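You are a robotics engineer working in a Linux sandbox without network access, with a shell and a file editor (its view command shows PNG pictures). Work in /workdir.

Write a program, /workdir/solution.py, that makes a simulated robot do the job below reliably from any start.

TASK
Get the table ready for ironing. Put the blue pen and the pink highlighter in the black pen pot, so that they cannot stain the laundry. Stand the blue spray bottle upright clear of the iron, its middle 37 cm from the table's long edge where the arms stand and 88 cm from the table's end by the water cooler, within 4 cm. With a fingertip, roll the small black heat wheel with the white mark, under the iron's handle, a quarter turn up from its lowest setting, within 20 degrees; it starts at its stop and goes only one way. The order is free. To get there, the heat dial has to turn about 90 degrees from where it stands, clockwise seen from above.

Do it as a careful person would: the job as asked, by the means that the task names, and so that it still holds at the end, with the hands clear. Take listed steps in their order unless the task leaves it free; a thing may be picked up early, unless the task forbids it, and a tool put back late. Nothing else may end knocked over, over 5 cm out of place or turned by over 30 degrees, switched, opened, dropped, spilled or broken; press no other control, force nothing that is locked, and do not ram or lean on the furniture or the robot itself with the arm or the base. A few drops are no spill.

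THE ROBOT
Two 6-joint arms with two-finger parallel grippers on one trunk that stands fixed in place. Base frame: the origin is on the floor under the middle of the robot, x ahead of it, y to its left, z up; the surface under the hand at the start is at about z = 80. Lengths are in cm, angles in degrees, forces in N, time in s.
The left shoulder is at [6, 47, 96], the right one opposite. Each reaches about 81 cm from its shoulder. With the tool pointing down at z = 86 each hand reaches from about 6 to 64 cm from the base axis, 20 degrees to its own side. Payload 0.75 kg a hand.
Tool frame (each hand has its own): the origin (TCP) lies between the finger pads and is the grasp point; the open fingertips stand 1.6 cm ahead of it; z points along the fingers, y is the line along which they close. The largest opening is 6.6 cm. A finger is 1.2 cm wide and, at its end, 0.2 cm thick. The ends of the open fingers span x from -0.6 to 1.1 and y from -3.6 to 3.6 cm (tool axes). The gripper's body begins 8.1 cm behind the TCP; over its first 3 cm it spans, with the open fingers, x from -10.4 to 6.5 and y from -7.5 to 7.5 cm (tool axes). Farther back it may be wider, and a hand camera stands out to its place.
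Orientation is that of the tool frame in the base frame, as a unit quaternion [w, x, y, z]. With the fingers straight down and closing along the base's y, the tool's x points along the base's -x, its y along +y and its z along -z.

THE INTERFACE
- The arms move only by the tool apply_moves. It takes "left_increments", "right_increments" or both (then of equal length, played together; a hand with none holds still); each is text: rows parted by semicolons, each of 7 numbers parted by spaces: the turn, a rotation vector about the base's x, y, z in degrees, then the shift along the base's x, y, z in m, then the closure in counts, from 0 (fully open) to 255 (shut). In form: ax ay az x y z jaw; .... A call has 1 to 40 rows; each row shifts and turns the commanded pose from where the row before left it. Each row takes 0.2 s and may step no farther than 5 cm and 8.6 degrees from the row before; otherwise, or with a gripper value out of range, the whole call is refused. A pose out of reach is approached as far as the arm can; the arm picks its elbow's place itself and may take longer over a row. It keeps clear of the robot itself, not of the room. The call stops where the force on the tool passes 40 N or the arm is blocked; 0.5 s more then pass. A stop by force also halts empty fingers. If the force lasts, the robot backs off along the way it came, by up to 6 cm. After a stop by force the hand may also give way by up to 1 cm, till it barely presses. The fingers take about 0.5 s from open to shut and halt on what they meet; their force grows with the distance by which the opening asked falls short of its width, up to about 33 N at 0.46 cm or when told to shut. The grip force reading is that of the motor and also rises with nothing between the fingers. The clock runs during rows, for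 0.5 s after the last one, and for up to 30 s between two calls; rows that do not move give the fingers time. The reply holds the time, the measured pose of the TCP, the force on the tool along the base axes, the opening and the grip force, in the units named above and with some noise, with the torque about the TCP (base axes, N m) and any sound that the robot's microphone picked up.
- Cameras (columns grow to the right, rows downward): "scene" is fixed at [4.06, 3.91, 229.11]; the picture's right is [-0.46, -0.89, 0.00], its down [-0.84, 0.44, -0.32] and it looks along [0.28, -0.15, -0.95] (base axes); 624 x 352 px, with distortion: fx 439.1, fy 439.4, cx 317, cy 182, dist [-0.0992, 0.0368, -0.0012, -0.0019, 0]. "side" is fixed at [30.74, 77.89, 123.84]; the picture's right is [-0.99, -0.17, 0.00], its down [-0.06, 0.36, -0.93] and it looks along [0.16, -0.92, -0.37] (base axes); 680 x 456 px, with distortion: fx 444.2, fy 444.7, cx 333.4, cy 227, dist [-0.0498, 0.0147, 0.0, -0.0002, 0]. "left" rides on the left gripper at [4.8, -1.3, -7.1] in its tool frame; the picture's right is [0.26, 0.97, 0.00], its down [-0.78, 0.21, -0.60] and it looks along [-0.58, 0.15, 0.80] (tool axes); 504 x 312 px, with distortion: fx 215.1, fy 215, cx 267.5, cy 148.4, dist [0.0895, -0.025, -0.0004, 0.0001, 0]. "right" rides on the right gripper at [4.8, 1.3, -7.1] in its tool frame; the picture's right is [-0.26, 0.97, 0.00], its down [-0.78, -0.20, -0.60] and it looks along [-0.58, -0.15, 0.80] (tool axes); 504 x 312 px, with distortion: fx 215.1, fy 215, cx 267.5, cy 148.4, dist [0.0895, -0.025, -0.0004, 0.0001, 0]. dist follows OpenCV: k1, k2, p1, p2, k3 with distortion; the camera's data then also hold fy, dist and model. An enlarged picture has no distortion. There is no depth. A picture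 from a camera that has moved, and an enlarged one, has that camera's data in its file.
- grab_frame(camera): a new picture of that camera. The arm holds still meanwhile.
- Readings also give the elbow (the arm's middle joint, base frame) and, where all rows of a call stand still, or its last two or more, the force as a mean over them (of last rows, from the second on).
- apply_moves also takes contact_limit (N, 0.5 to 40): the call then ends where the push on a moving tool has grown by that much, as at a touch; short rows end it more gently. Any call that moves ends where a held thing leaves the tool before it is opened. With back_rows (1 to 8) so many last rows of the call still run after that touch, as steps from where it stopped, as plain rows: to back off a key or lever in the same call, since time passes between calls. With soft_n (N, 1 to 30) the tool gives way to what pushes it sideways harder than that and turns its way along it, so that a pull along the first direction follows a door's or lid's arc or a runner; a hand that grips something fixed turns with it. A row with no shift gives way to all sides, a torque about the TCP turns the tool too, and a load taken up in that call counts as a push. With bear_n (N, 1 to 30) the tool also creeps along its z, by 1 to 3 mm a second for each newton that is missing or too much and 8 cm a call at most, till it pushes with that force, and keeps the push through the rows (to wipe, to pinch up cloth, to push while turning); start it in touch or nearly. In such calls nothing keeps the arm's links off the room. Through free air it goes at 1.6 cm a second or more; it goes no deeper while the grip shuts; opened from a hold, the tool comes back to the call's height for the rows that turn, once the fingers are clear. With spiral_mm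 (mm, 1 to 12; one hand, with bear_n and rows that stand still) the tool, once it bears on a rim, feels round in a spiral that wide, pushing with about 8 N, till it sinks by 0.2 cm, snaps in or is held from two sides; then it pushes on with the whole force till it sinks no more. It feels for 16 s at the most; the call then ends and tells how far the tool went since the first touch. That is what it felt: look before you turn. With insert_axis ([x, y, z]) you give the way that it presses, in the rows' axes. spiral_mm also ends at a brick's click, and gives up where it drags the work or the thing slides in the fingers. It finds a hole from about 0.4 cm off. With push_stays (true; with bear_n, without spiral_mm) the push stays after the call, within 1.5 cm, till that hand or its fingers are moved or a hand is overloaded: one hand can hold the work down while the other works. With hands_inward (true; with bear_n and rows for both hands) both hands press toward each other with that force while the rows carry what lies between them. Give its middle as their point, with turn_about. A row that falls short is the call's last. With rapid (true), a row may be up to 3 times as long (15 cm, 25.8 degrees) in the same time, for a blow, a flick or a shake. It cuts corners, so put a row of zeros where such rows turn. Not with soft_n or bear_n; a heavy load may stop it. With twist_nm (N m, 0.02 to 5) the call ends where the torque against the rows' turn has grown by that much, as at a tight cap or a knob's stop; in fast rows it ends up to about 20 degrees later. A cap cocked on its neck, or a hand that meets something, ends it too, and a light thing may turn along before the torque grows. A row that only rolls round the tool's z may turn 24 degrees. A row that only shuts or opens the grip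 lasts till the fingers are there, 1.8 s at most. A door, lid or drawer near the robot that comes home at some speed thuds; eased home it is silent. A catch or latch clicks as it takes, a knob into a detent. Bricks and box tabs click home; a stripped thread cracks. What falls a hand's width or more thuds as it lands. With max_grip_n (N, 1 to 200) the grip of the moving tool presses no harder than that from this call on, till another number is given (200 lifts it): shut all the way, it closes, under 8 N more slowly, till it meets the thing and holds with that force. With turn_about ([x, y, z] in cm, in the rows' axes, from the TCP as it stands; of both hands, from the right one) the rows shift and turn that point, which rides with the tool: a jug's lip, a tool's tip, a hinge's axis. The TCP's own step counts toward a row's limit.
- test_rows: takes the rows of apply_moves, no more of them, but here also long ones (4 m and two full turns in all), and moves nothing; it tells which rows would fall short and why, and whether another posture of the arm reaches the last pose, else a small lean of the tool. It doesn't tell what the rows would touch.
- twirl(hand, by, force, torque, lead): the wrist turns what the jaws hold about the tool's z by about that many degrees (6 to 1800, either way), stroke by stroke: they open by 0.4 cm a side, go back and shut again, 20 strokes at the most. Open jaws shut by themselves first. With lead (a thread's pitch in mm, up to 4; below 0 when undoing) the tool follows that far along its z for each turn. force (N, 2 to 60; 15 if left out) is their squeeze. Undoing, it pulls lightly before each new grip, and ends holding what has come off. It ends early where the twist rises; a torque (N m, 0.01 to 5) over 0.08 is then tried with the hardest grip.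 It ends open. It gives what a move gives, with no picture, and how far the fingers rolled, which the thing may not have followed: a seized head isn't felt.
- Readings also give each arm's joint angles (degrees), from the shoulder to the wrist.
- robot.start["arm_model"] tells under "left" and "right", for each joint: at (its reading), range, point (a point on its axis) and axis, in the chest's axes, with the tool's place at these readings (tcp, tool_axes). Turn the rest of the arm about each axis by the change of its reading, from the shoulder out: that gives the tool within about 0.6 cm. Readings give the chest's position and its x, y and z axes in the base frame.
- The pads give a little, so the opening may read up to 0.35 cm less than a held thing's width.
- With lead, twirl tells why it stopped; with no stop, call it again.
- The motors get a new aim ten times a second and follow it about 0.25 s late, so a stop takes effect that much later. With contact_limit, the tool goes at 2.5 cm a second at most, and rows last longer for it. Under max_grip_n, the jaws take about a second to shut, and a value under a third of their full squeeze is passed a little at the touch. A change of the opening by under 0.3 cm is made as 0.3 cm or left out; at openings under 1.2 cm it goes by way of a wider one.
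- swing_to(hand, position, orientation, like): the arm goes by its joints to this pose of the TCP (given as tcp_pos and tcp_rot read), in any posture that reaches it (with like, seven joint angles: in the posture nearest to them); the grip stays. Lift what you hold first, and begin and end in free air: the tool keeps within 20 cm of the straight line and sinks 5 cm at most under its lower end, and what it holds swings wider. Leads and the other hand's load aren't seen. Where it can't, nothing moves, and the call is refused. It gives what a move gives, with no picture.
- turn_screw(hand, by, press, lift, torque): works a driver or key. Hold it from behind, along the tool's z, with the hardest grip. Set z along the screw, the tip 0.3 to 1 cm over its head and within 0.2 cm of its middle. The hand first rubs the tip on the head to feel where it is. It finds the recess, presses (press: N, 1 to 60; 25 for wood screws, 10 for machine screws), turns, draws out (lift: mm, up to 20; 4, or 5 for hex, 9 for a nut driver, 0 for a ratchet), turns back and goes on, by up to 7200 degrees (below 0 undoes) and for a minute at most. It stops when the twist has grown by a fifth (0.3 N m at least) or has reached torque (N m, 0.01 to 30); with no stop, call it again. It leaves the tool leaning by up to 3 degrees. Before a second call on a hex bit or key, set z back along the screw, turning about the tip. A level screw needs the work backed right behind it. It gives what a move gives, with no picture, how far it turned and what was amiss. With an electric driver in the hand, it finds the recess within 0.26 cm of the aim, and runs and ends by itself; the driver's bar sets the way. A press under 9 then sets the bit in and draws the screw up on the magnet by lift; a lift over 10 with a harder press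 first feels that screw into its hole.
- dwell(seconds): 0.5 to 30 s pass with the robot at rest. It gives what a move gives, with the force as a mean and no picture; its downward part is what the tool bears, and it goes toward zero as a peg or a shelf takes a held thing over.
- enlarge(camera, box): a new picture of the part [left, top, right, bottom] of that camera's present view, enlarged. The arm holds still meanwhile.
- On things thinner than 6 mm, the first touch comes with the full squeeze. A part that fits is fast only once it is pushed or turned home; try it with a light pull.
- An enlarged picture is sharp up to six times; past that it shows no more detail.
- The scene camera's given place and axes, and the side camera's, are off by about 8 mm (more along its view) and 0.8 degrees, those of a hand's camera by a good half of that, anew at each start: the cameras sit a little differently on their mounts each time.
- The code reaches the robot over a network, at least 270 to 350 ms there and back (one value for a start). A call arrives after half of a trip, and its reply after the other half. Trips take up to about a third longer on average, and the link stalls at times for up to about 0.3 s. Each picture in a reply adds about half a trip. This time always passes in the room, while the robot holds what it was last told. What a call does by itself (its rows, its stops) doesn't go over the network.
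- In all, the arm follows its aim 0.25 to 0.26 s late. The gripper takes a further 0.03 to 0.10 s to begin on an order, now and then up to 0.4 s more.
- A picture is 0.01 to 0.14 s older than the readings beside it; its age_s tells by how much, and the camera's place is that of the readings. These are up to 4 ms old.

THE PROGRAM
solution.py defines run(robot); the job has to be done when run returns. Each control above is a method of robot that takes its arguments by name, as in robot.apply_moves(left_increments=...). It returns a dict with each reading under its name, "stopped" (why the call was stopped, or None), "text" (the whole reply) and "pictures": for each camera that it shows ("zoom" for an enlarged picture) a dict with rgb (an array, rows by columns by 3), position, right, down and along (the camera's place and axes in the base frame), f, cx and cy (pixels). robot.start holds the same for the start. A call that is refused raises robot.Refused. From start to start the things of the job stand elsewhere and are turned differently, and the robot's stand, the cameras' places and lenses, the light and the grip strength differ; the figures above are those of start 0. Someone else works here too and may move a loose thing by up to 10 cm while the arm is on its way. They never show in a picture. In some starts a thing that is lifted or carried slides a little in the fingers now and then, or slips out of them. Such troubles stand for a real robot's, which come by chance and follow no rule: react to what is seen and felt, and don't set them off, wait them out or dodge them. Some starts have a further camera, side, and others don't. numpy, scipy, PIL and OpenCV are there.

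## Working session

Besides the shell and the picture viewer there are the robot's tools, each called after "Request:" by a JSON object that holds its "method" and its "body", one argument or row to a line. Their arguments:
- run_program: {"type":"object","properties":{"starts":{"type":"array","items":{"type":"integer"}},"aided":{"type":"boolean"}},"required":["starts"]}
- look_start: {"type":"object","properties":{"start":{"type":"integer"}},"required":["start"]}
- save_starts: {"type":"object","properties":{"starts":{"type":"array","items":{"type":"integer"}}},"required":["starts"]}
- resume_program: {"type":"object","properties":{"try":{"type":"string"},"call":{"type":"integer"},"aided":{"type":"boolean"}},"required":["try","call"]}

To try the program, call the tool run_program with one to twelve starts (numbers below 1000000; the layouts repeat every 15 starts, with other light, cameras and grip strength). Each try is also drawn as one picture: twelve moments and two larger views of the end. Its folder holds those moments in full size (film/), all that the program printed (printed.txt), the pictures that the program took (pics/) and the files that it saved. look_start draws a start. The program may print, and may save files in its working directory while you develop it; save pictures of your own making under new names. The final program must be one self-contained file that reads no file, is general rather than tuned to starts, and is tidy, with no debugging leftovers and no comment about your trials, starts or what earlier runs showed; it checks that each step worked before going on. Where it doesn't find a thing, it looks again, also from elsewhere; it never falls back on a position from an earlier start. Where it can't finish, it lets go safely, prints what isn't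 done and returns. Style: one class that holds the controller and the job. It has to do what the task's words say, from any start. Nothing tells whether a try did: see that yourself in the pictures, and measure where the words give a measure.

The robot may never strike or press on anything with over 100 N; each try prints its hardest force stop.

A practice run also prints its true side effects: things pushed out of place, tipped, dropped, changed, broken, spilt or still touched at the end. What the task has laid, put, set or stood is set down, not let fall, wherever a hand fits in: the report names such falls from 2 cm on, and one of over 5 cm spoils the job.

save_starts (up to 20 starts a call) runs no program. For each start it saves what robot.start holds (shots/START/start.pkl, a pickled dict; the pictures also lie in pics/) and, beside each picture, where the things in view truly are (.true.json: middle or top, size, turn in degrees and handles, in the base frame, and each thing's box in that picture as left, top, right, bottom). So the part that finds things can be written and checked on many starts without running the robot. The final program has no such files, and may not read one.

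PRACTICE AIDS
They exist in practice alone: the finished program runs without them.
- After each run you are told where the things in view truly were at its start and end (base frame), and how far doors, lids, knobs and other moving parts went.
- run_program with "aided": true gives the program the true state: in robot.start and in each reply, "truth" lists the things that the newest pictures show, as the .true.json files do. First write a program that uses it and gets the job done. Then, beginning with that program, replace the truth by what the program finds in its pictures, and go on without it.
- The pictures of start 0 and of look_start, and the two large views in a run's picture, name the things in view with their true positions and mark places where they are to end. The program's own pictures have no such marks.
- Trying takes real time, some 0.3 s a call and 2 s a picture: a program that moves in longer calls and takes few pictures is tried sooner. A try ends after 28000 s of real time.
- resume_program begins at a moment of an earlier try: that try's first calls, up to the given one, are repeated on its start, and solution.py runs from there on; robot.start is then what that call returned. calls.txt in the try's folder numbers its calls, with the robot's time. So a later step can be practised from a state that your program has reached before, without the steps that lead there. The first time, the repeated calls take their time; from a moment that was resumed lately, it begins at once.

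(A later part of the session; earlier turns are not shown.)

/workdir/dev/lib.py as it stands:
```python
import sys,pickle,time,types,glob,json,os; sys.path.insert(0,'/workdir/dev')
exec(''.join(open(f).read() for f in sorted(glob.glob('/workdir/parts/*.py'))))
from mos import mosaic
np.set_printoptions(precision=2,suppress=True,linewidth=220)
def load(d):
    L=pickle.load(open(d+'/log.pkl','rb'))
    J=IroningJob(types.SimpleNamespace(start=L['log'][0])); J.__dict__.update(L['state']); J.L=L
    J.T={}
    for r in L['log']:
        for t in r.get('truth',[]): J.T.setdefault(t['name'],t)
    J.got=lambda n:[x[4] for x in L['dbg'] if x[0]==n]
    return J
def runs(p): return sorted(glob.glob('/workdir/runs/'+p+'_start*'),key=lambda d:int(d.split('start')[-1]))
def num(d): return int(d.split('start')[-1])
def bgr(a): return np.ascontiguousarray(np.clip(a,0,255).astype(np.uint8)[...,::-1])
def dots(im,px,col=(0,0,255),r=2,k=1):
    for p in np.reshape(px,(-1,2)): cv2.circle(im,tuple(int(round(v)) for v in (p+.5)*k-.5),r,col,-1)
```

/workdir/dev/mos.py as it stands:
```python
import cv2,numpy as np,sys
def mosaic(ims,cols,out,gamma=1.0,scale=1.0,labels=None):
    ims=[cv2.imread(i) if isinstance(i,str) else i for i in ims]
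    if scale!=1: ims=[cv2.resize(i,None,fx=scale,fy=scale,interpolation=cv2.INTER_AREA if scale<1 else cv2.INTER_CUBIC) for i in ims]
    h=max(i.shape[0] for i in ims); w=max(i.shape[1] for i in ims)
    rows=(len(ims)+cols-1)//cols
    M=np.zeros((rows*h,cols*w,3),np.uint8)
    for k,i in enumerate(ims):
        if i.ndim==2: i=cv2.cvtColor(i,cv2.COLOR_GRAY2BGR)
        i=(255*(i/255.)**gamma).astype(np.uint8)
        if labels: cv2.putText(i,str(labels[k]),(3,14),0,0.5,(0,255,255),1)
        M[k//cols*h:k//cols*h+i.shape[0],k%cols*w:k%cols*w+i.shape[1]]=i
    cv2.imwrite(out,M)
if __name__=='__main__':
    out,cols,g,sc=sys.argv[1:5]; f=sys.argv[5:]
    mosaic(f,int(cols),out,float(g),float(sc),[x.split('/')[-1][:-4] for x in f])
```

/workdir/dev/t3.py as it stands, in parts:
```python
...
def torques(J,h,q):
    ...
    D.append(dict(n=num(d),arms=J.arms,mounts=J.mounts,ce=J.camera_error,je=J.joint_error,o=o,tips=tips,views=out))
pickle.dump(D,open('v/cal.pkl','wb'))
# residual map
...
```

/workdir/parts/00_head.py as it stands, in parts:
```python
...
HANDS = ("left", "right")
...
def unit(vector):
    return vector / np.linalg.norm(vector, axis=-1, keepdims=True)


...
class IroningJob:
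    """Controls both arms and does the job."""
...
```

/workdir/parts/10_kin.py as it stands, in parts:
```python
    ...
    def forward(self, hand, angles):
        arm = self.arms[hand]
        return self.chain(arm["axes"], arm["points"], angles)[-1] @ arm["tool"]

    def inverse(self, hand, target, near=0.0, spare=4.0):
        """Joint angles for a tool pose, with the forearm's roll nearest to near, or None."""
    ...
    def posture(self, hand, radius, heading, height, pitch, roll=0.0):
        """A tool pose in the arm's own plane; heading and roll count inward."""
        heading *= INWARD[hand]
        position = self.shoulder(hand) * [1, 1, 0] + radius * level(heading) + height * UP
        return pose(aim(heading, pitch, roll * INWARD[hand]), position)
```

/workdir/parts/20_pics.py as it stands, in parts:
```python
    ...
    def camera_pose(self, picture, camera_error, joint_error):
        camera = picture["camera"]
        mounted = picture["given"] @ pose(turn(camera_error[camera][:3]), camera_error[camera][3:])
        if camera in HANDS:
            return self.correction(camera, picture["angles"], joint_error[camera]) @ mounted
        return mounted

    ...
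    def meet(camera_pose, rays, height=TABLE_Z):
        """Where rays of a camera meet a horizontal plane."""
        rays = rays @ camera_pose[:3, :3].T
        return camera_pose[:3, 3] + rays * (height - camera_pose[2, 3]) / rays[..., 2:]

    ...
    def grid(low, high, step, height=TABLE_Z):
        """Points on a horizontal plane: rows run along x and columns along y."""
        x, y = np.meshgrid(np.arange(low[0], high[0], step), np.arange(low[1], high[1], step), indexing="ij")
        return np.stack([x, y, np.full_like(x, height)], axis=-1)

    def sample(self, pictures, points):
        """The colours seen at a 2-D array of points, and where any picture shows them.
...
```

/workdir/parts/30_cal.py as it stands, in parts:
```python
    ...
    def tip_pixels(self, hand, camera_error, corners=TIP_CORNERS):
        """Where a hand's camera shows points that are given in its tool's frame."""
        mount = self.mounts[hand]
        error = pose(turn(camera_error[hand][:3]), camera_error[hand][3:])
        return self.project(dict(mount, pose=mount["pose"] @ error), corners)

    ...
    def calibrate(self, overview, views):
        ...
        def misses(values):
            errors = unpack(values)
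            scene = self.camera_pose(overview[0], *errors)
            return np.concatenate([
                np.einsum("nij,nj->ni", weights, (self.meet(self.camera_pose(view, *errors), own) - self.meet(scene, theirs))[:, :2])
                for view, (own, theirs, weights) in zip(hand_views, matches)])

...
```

View /workdir/v/a.png

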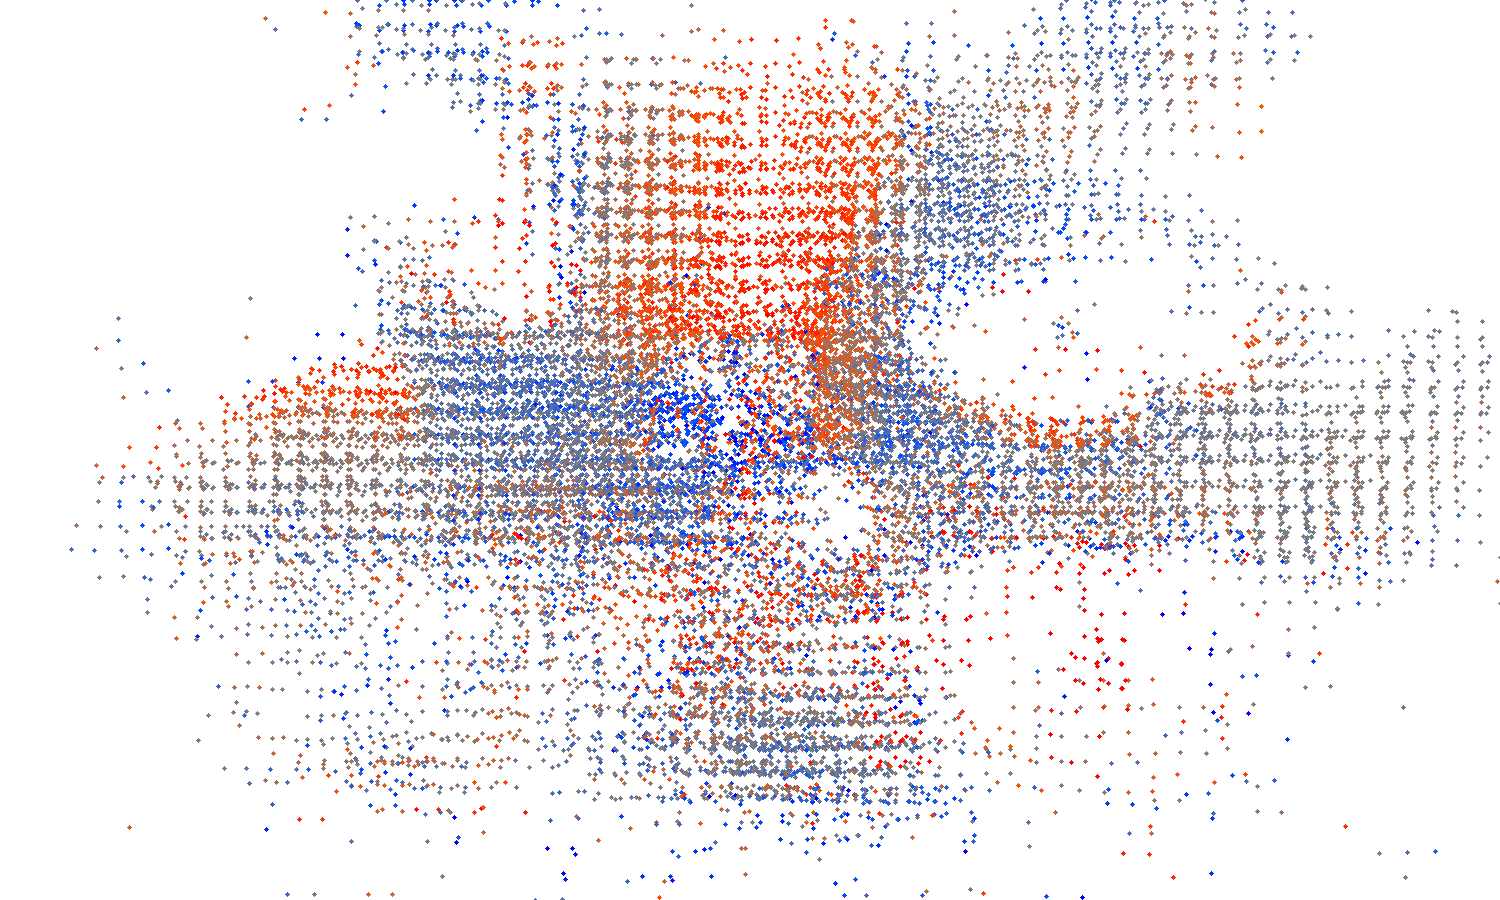

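```bash
cd /workdir; cat > dev/t4.py <<'E'
exec(open('/workdir/dev/lib.py').read())
ims=[];lab=[]
for d in runs('007'):
    J=load(d); ov,views=J.got('survey')[0]
    P=J.grid([12,-55],[88,58],.18); c,seen=J.sample(ov,P)
    g=np.median(J.sample(ov,J.grid([30,-40],[50,40],1))[0].reshape(-1,3),0); print(num(d),g,len(ov))
    ims.append(bgr(c/g*160)[::-1,::-1]); lab.append(num(d))
mosaic(ims,3,'v/a.png',labels=lab)
E
python dev/t4.py
```

```text
0 [140.   149.37 141.06] 6
1 [165.42 167.71 150.62] 7
3 [158.89 158.69 139.99] 7
5 [169.82 175.22 164.48] 7
6 [172.03 165.82 147.62] 5
7 [199.34 186.   164.94] 8
8 [176.31 171.41 152.19] 7
9 [160.19 157.78 141.84] 7
10 [147.78 158.61 148.78] 7
11 [167.18 169.39 158.09] 6
12 [190.62 185.93 165.49] 7
14 [147.39 154.48 143.55] 6
```

View /workdir/v/a.png

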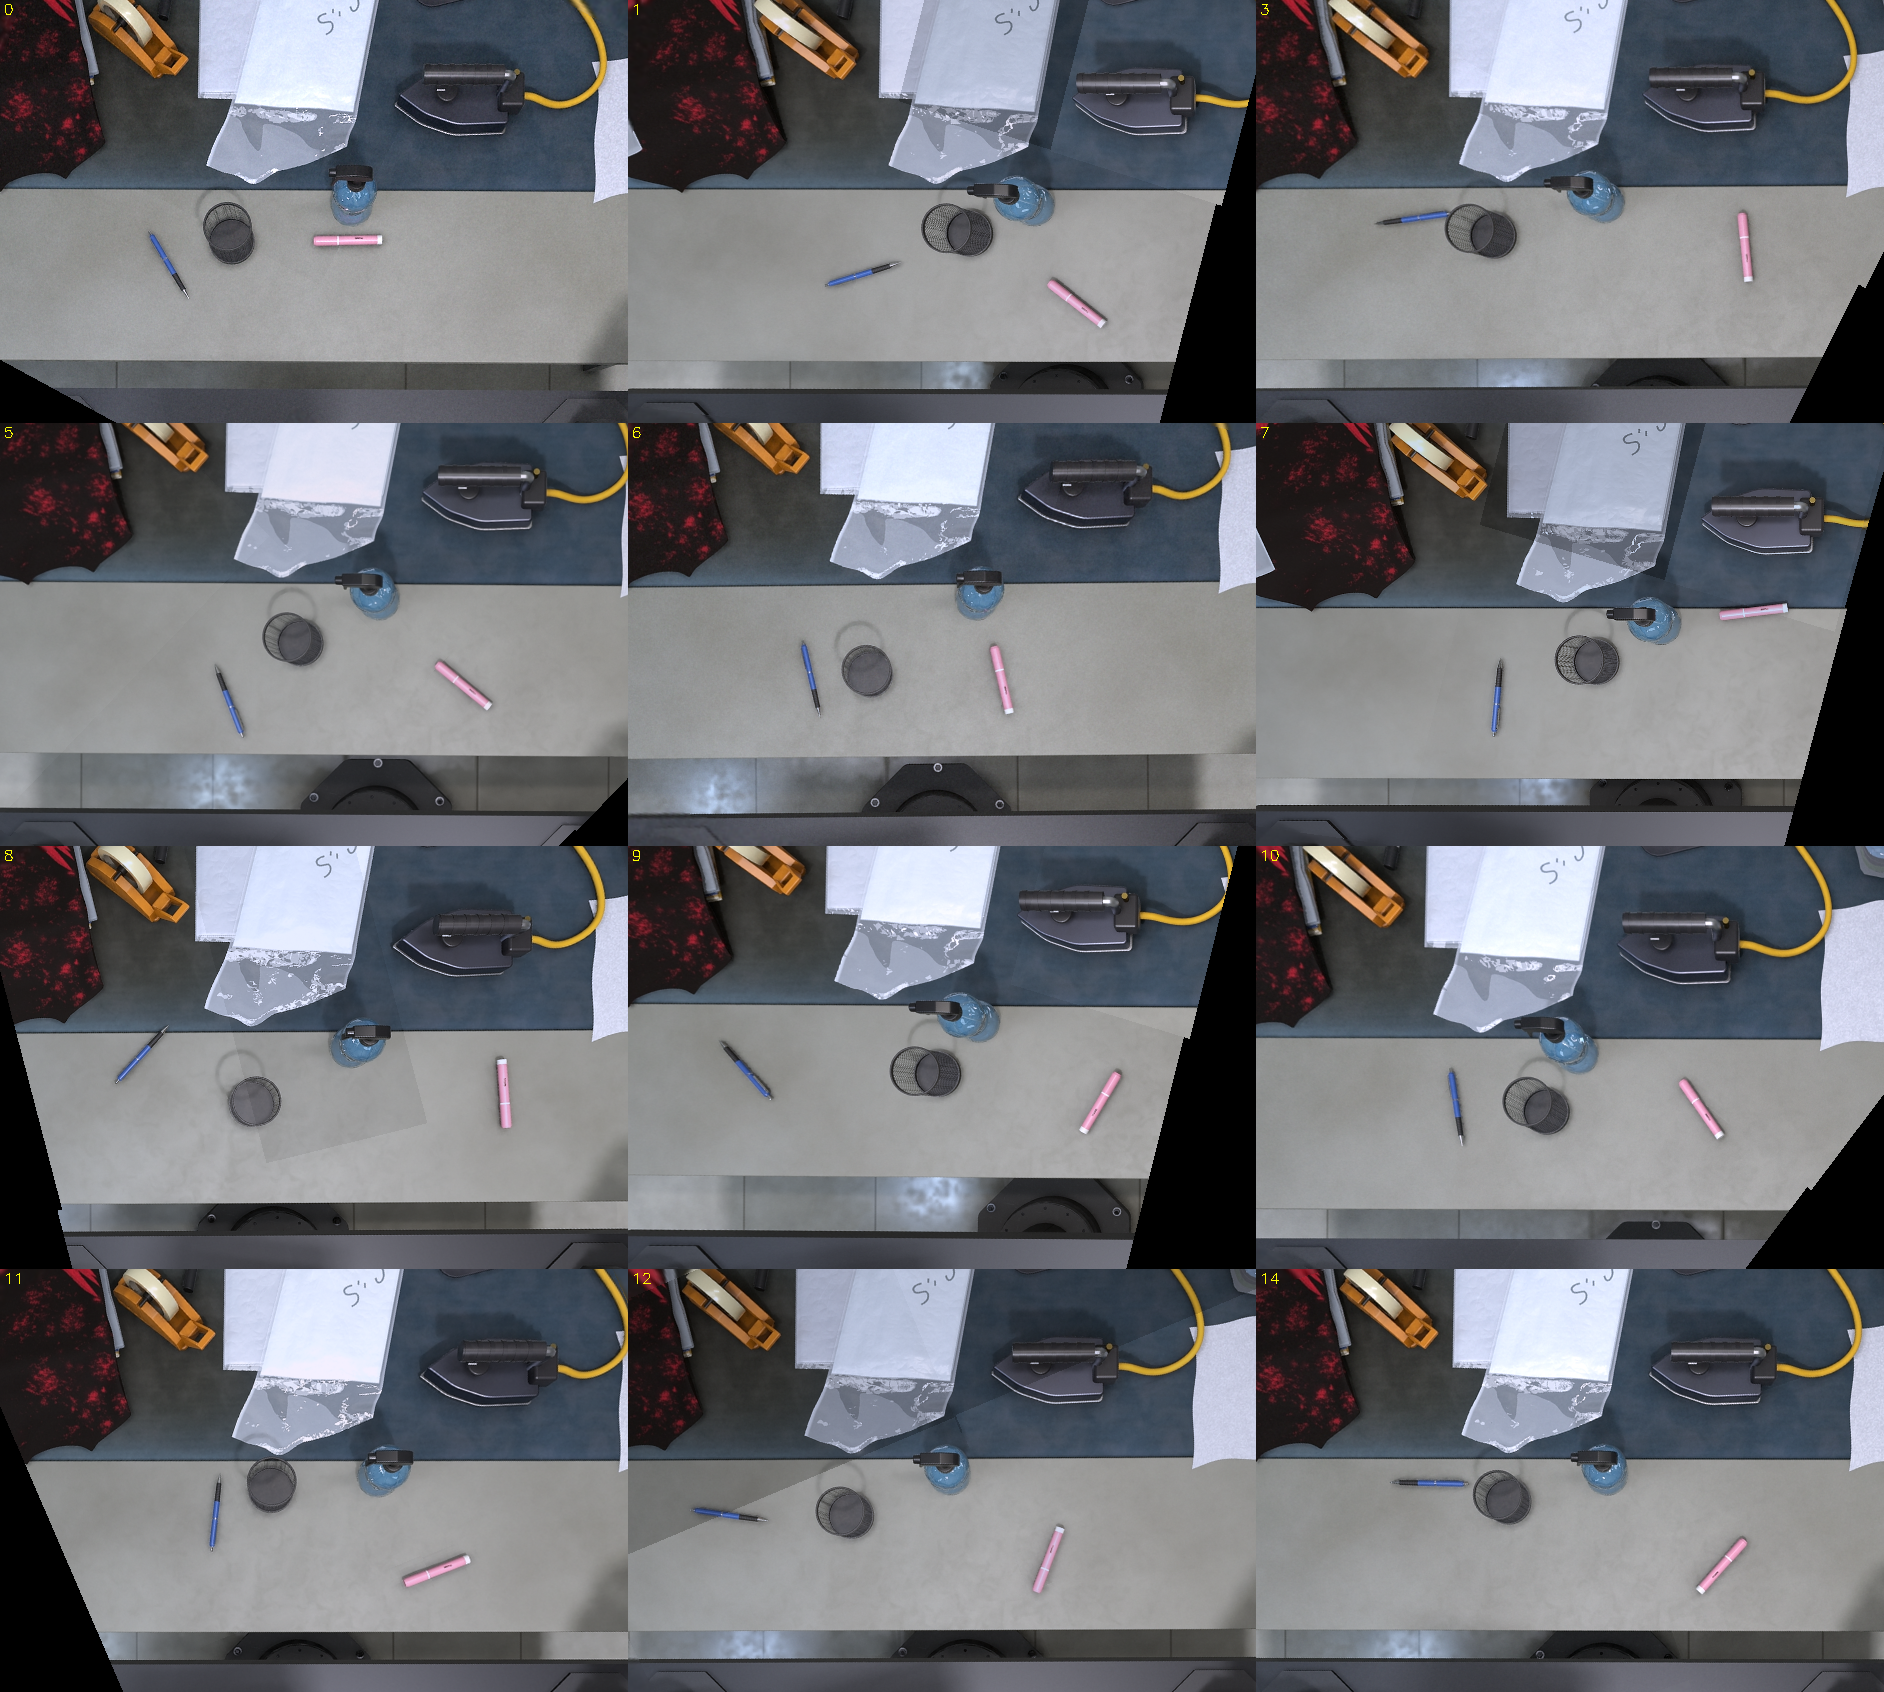

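```bash
cd /workdir; cat > dev/t5.py <<'E'
exec(open('/workdir/dev/lib.py').read())
exec(open('dev/t3.py').read().split('D=[]')[0].split('\n',1)[1])
D=pickle.load(open('v/cal.pkl','rb'))
spread = np.r_[np.tile([1.0, 2.0, 2.0, 3.0, 2.0, 3.0], 2), np.tile([0.4, 0.4, 0.4, 0.5, 0.5, 0.5], 2),0.6, 0.6, 0.6, 0.6, 0.6, 1.0]
for mode,es in(('none',[1e-4]*5),('flex',[.3,.5,3,3,1e-4]),('back',[.3,.5,3,3,1])):
  out=[];res=[];dt=[]
  for e in D:
    J=IroningJob.__new__(IroningJob); J.arms=e['arms']; J.mounts=e['mounts']
    V=[]
    for v,m,P,t in e['views']:
        x,y=P[:,0],P[:,1]; ok=(x>24)&((x<53)&~((abs(y-3)<15)&(x>38))|(x<58)&(y<-12)&(y>-45)|(x<66)&(y>24)&(y<34)|(x>77)&(y<-12))
        V.append((v,m[0][ok],m[1][ok],m[2][ok],t))
    def err(p,h,t): 
        c=p[30:]; return p[:6] if 0 else p[6*HANDS.index(h):][:6]+np.array([0,c[0]*(t[1]-6),c[1]*(t[2]-3.9),c[2]*t[3],c[3]*t[4]+c[4]*np.tanh(t[4]/.03),0])
    def miss(p):
        ce=dict(zip(HANDS+('scene',),p[12:30].reshape(3,6))); S=J.camera_pose(e['o'],ce,None)
        return np.concatenate([np.einsum('nij,nj->ni',w,(J.meet(J.camera_pose(v,ce,{v['camera']:err(p,v['camera'],t)}),a)-J.meet(S,b))[:,:2]) for v,a,b,w,t in V])
    def cost(p):
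        ce=dict(zip(HANDS+('scene',),p[12:30].reshape(3,6)))
        return np.r_[(tr*miss(p)).ravel(),np.ravel([J.tip_pixels(h,ce)-e['tips'][h] for h in HANDS]),p/np.r_[spread,es]]
    p0=p=np.r_[e['je']['left'],e['je']['right'],e['ce']['left'],e['ce']['right'],e['ce']['scene'],np.zeros(5)]
    for tol in(.3,.2,.15,.15):
        tr=1/(1+(miss(p)**2).sum(1,keepdims=True)/tol**2)/(3*tol); p=least_squares(cost,p,max_nfev=3).x
    res.append(np.percentile(np.linalg.norm(miss(p),axis=1),[50,75])); out.append(p)
    for h in HANDS:
        T=J.posture(h,55,40,106,20,0); q=J.inverse(h,T); t=torques(J,h,q)
        a=J.forward(h,q+err(p,h,t))[:3,3]-J.forward(h,q+err(p0,h,t))[:3,3]; dt.append([a@unit(T[:3,2]*[1,1,0]),a@T[:3,1],a[2]])
  out=np.array(out); print(mode,np.mean(res,0).round(3),'tip change',np.mean(dt,0),np.std(dt,0)); print(out.mean(0)); print(out.std(0))
E
python dev/t5.py
```

```text
none [0.12 0.21] tip change [-0.18 -0.01  0.1 ] [0.14 0.13 0.06]
[ 0.1   0.04 -0.06 -0.25 -0.24 -0.01  0.06  0.15 -0.28 -0.11  0.14  0.02  0.15  0.03 -0.05  0.09  0.19  0.34  0.04 -0.1   0.08  0.2   0.16  0.    0.12  0.27  0.27  0.11  0.    0.21  0.    0.    0.    0.   -0.  ]
[0.72 0.18 0.26 2.16 1.   2.56 0.74 0.23 0.42 2.09 1.16 1.81 0.2  0.12 0.17 0.26 0.31 0.6  0.2  0.12 0.17 0.25 0.3  0.55 0.43 0.35 0.47 0.19 0.22 0.45 0.   0.   0.   0.   0.  ]
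flex [0.12 0.21] tip change [-0.2   0.    0.12] [0.18 0.14 0.07]
[ 0.11  0.   -0.09 -0.23 -0.13  0.02  0.09  0.09 -0.3  -0.09  0.2   0.04  0.16  0.01 -0.06  0.1   0.19  0.35  0.05 -0.09  0.09  0.2   0.16  0.01  0.11  0.26  0.26  0.12  0.    0.22  0.01 -0.06  0.67  0.16 -0.  ]
[0.71 0.25 0.35 2.15 0.96 2.54 0.71 0.32 0.55 2.1  1.16 1.81 0.16 0.13 0.17 0.26 0.31 0.6  0.17 0.13 0.18 0.25 0.3  0.55 0.43 0.34 0.47 0.2  0.22 0.42 0.05 0.09 0.36 0.15 0.  ]
back [0.12 0.21] tip change [-0.21  0.01  0.11] [0.18 0.13 0.07]
[ 0.09 -0.   -0.06 -0.2  -0.16  0.01  0.1   0.08 -0.27 -0.08  0.18  0.03  0.16  0.02 -0.05  0.09  0.18  0.35  0.05 -0.09  0.09  0.2   0.16  0.01  0.1   0.25  0.26  0.11  0.    0.24  0.01 -0.05  0.66  0.19  0.01]
[0.69 0.24 0.32 2.13 0.88 2.53 0.73 0.32 0.54 2.11 1.05 1.81 0.16 0.12 0.16 0.26 0.31 0.6  0.17 0.13 0.18 0.25 0.3  0.55 0.42 0.34 0.46 0.2  0.22 0.4  0.04 0.09 0.35 0.18 0.25]
```

```bash
cd /workdir; cat > dev/t6.py <<'E'
exec(open('/workdir/dev/lib.py').read())
ims=[];lab=[];W=[]
def gridded(c,lo,step):
    im=bgr(255*(c/255)**.7)
    for k in range(-30,30):
        a=int((k-lo[0])/step); b=int((k-lo[1])/step); col=(0,255,255) if k==0 else (0,140,0)
        if k%2==0:
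            if 0<=a<len(im): im[a,::3]=col
            if 0<=b<im.shape[1]: im[::3,b]=col
    return im[::-1,::-1].copy()
for d in runs('007'):
    J=load(d); ov,views=J.got('survey')[0]; ex=J.got('extra')[0]
    if num(d) in(0,7,8):
        w=np.array(J.T['heat dial']['centre'][:2]); b=np.array(J.T['blue spray bottle']['centre'][:2])
        ims.append(gridded(J.sample(ov,J.grid(w+[-8,-15],w+[8,10],.04,85.2))[0],[-8,-15],.04))
        ims.append(gridded(J.sample(ov,J.grid(b+[-8,-9],b+[8,7],.04,98))[0],[-8,-9],.04))
    W+=[bgr(e[1]['rgb']) for e in ex if e[0]=='wheel'][::2]+[bgr(e[1]['rgb']) for e in ex if e[0]=='end'][:1]
mosaic(ims,2,'v/a.png'); mosaic(W,6,'v/b.png',scale=.62)
E
python dev/t6.py
```

```text
(no output)
```

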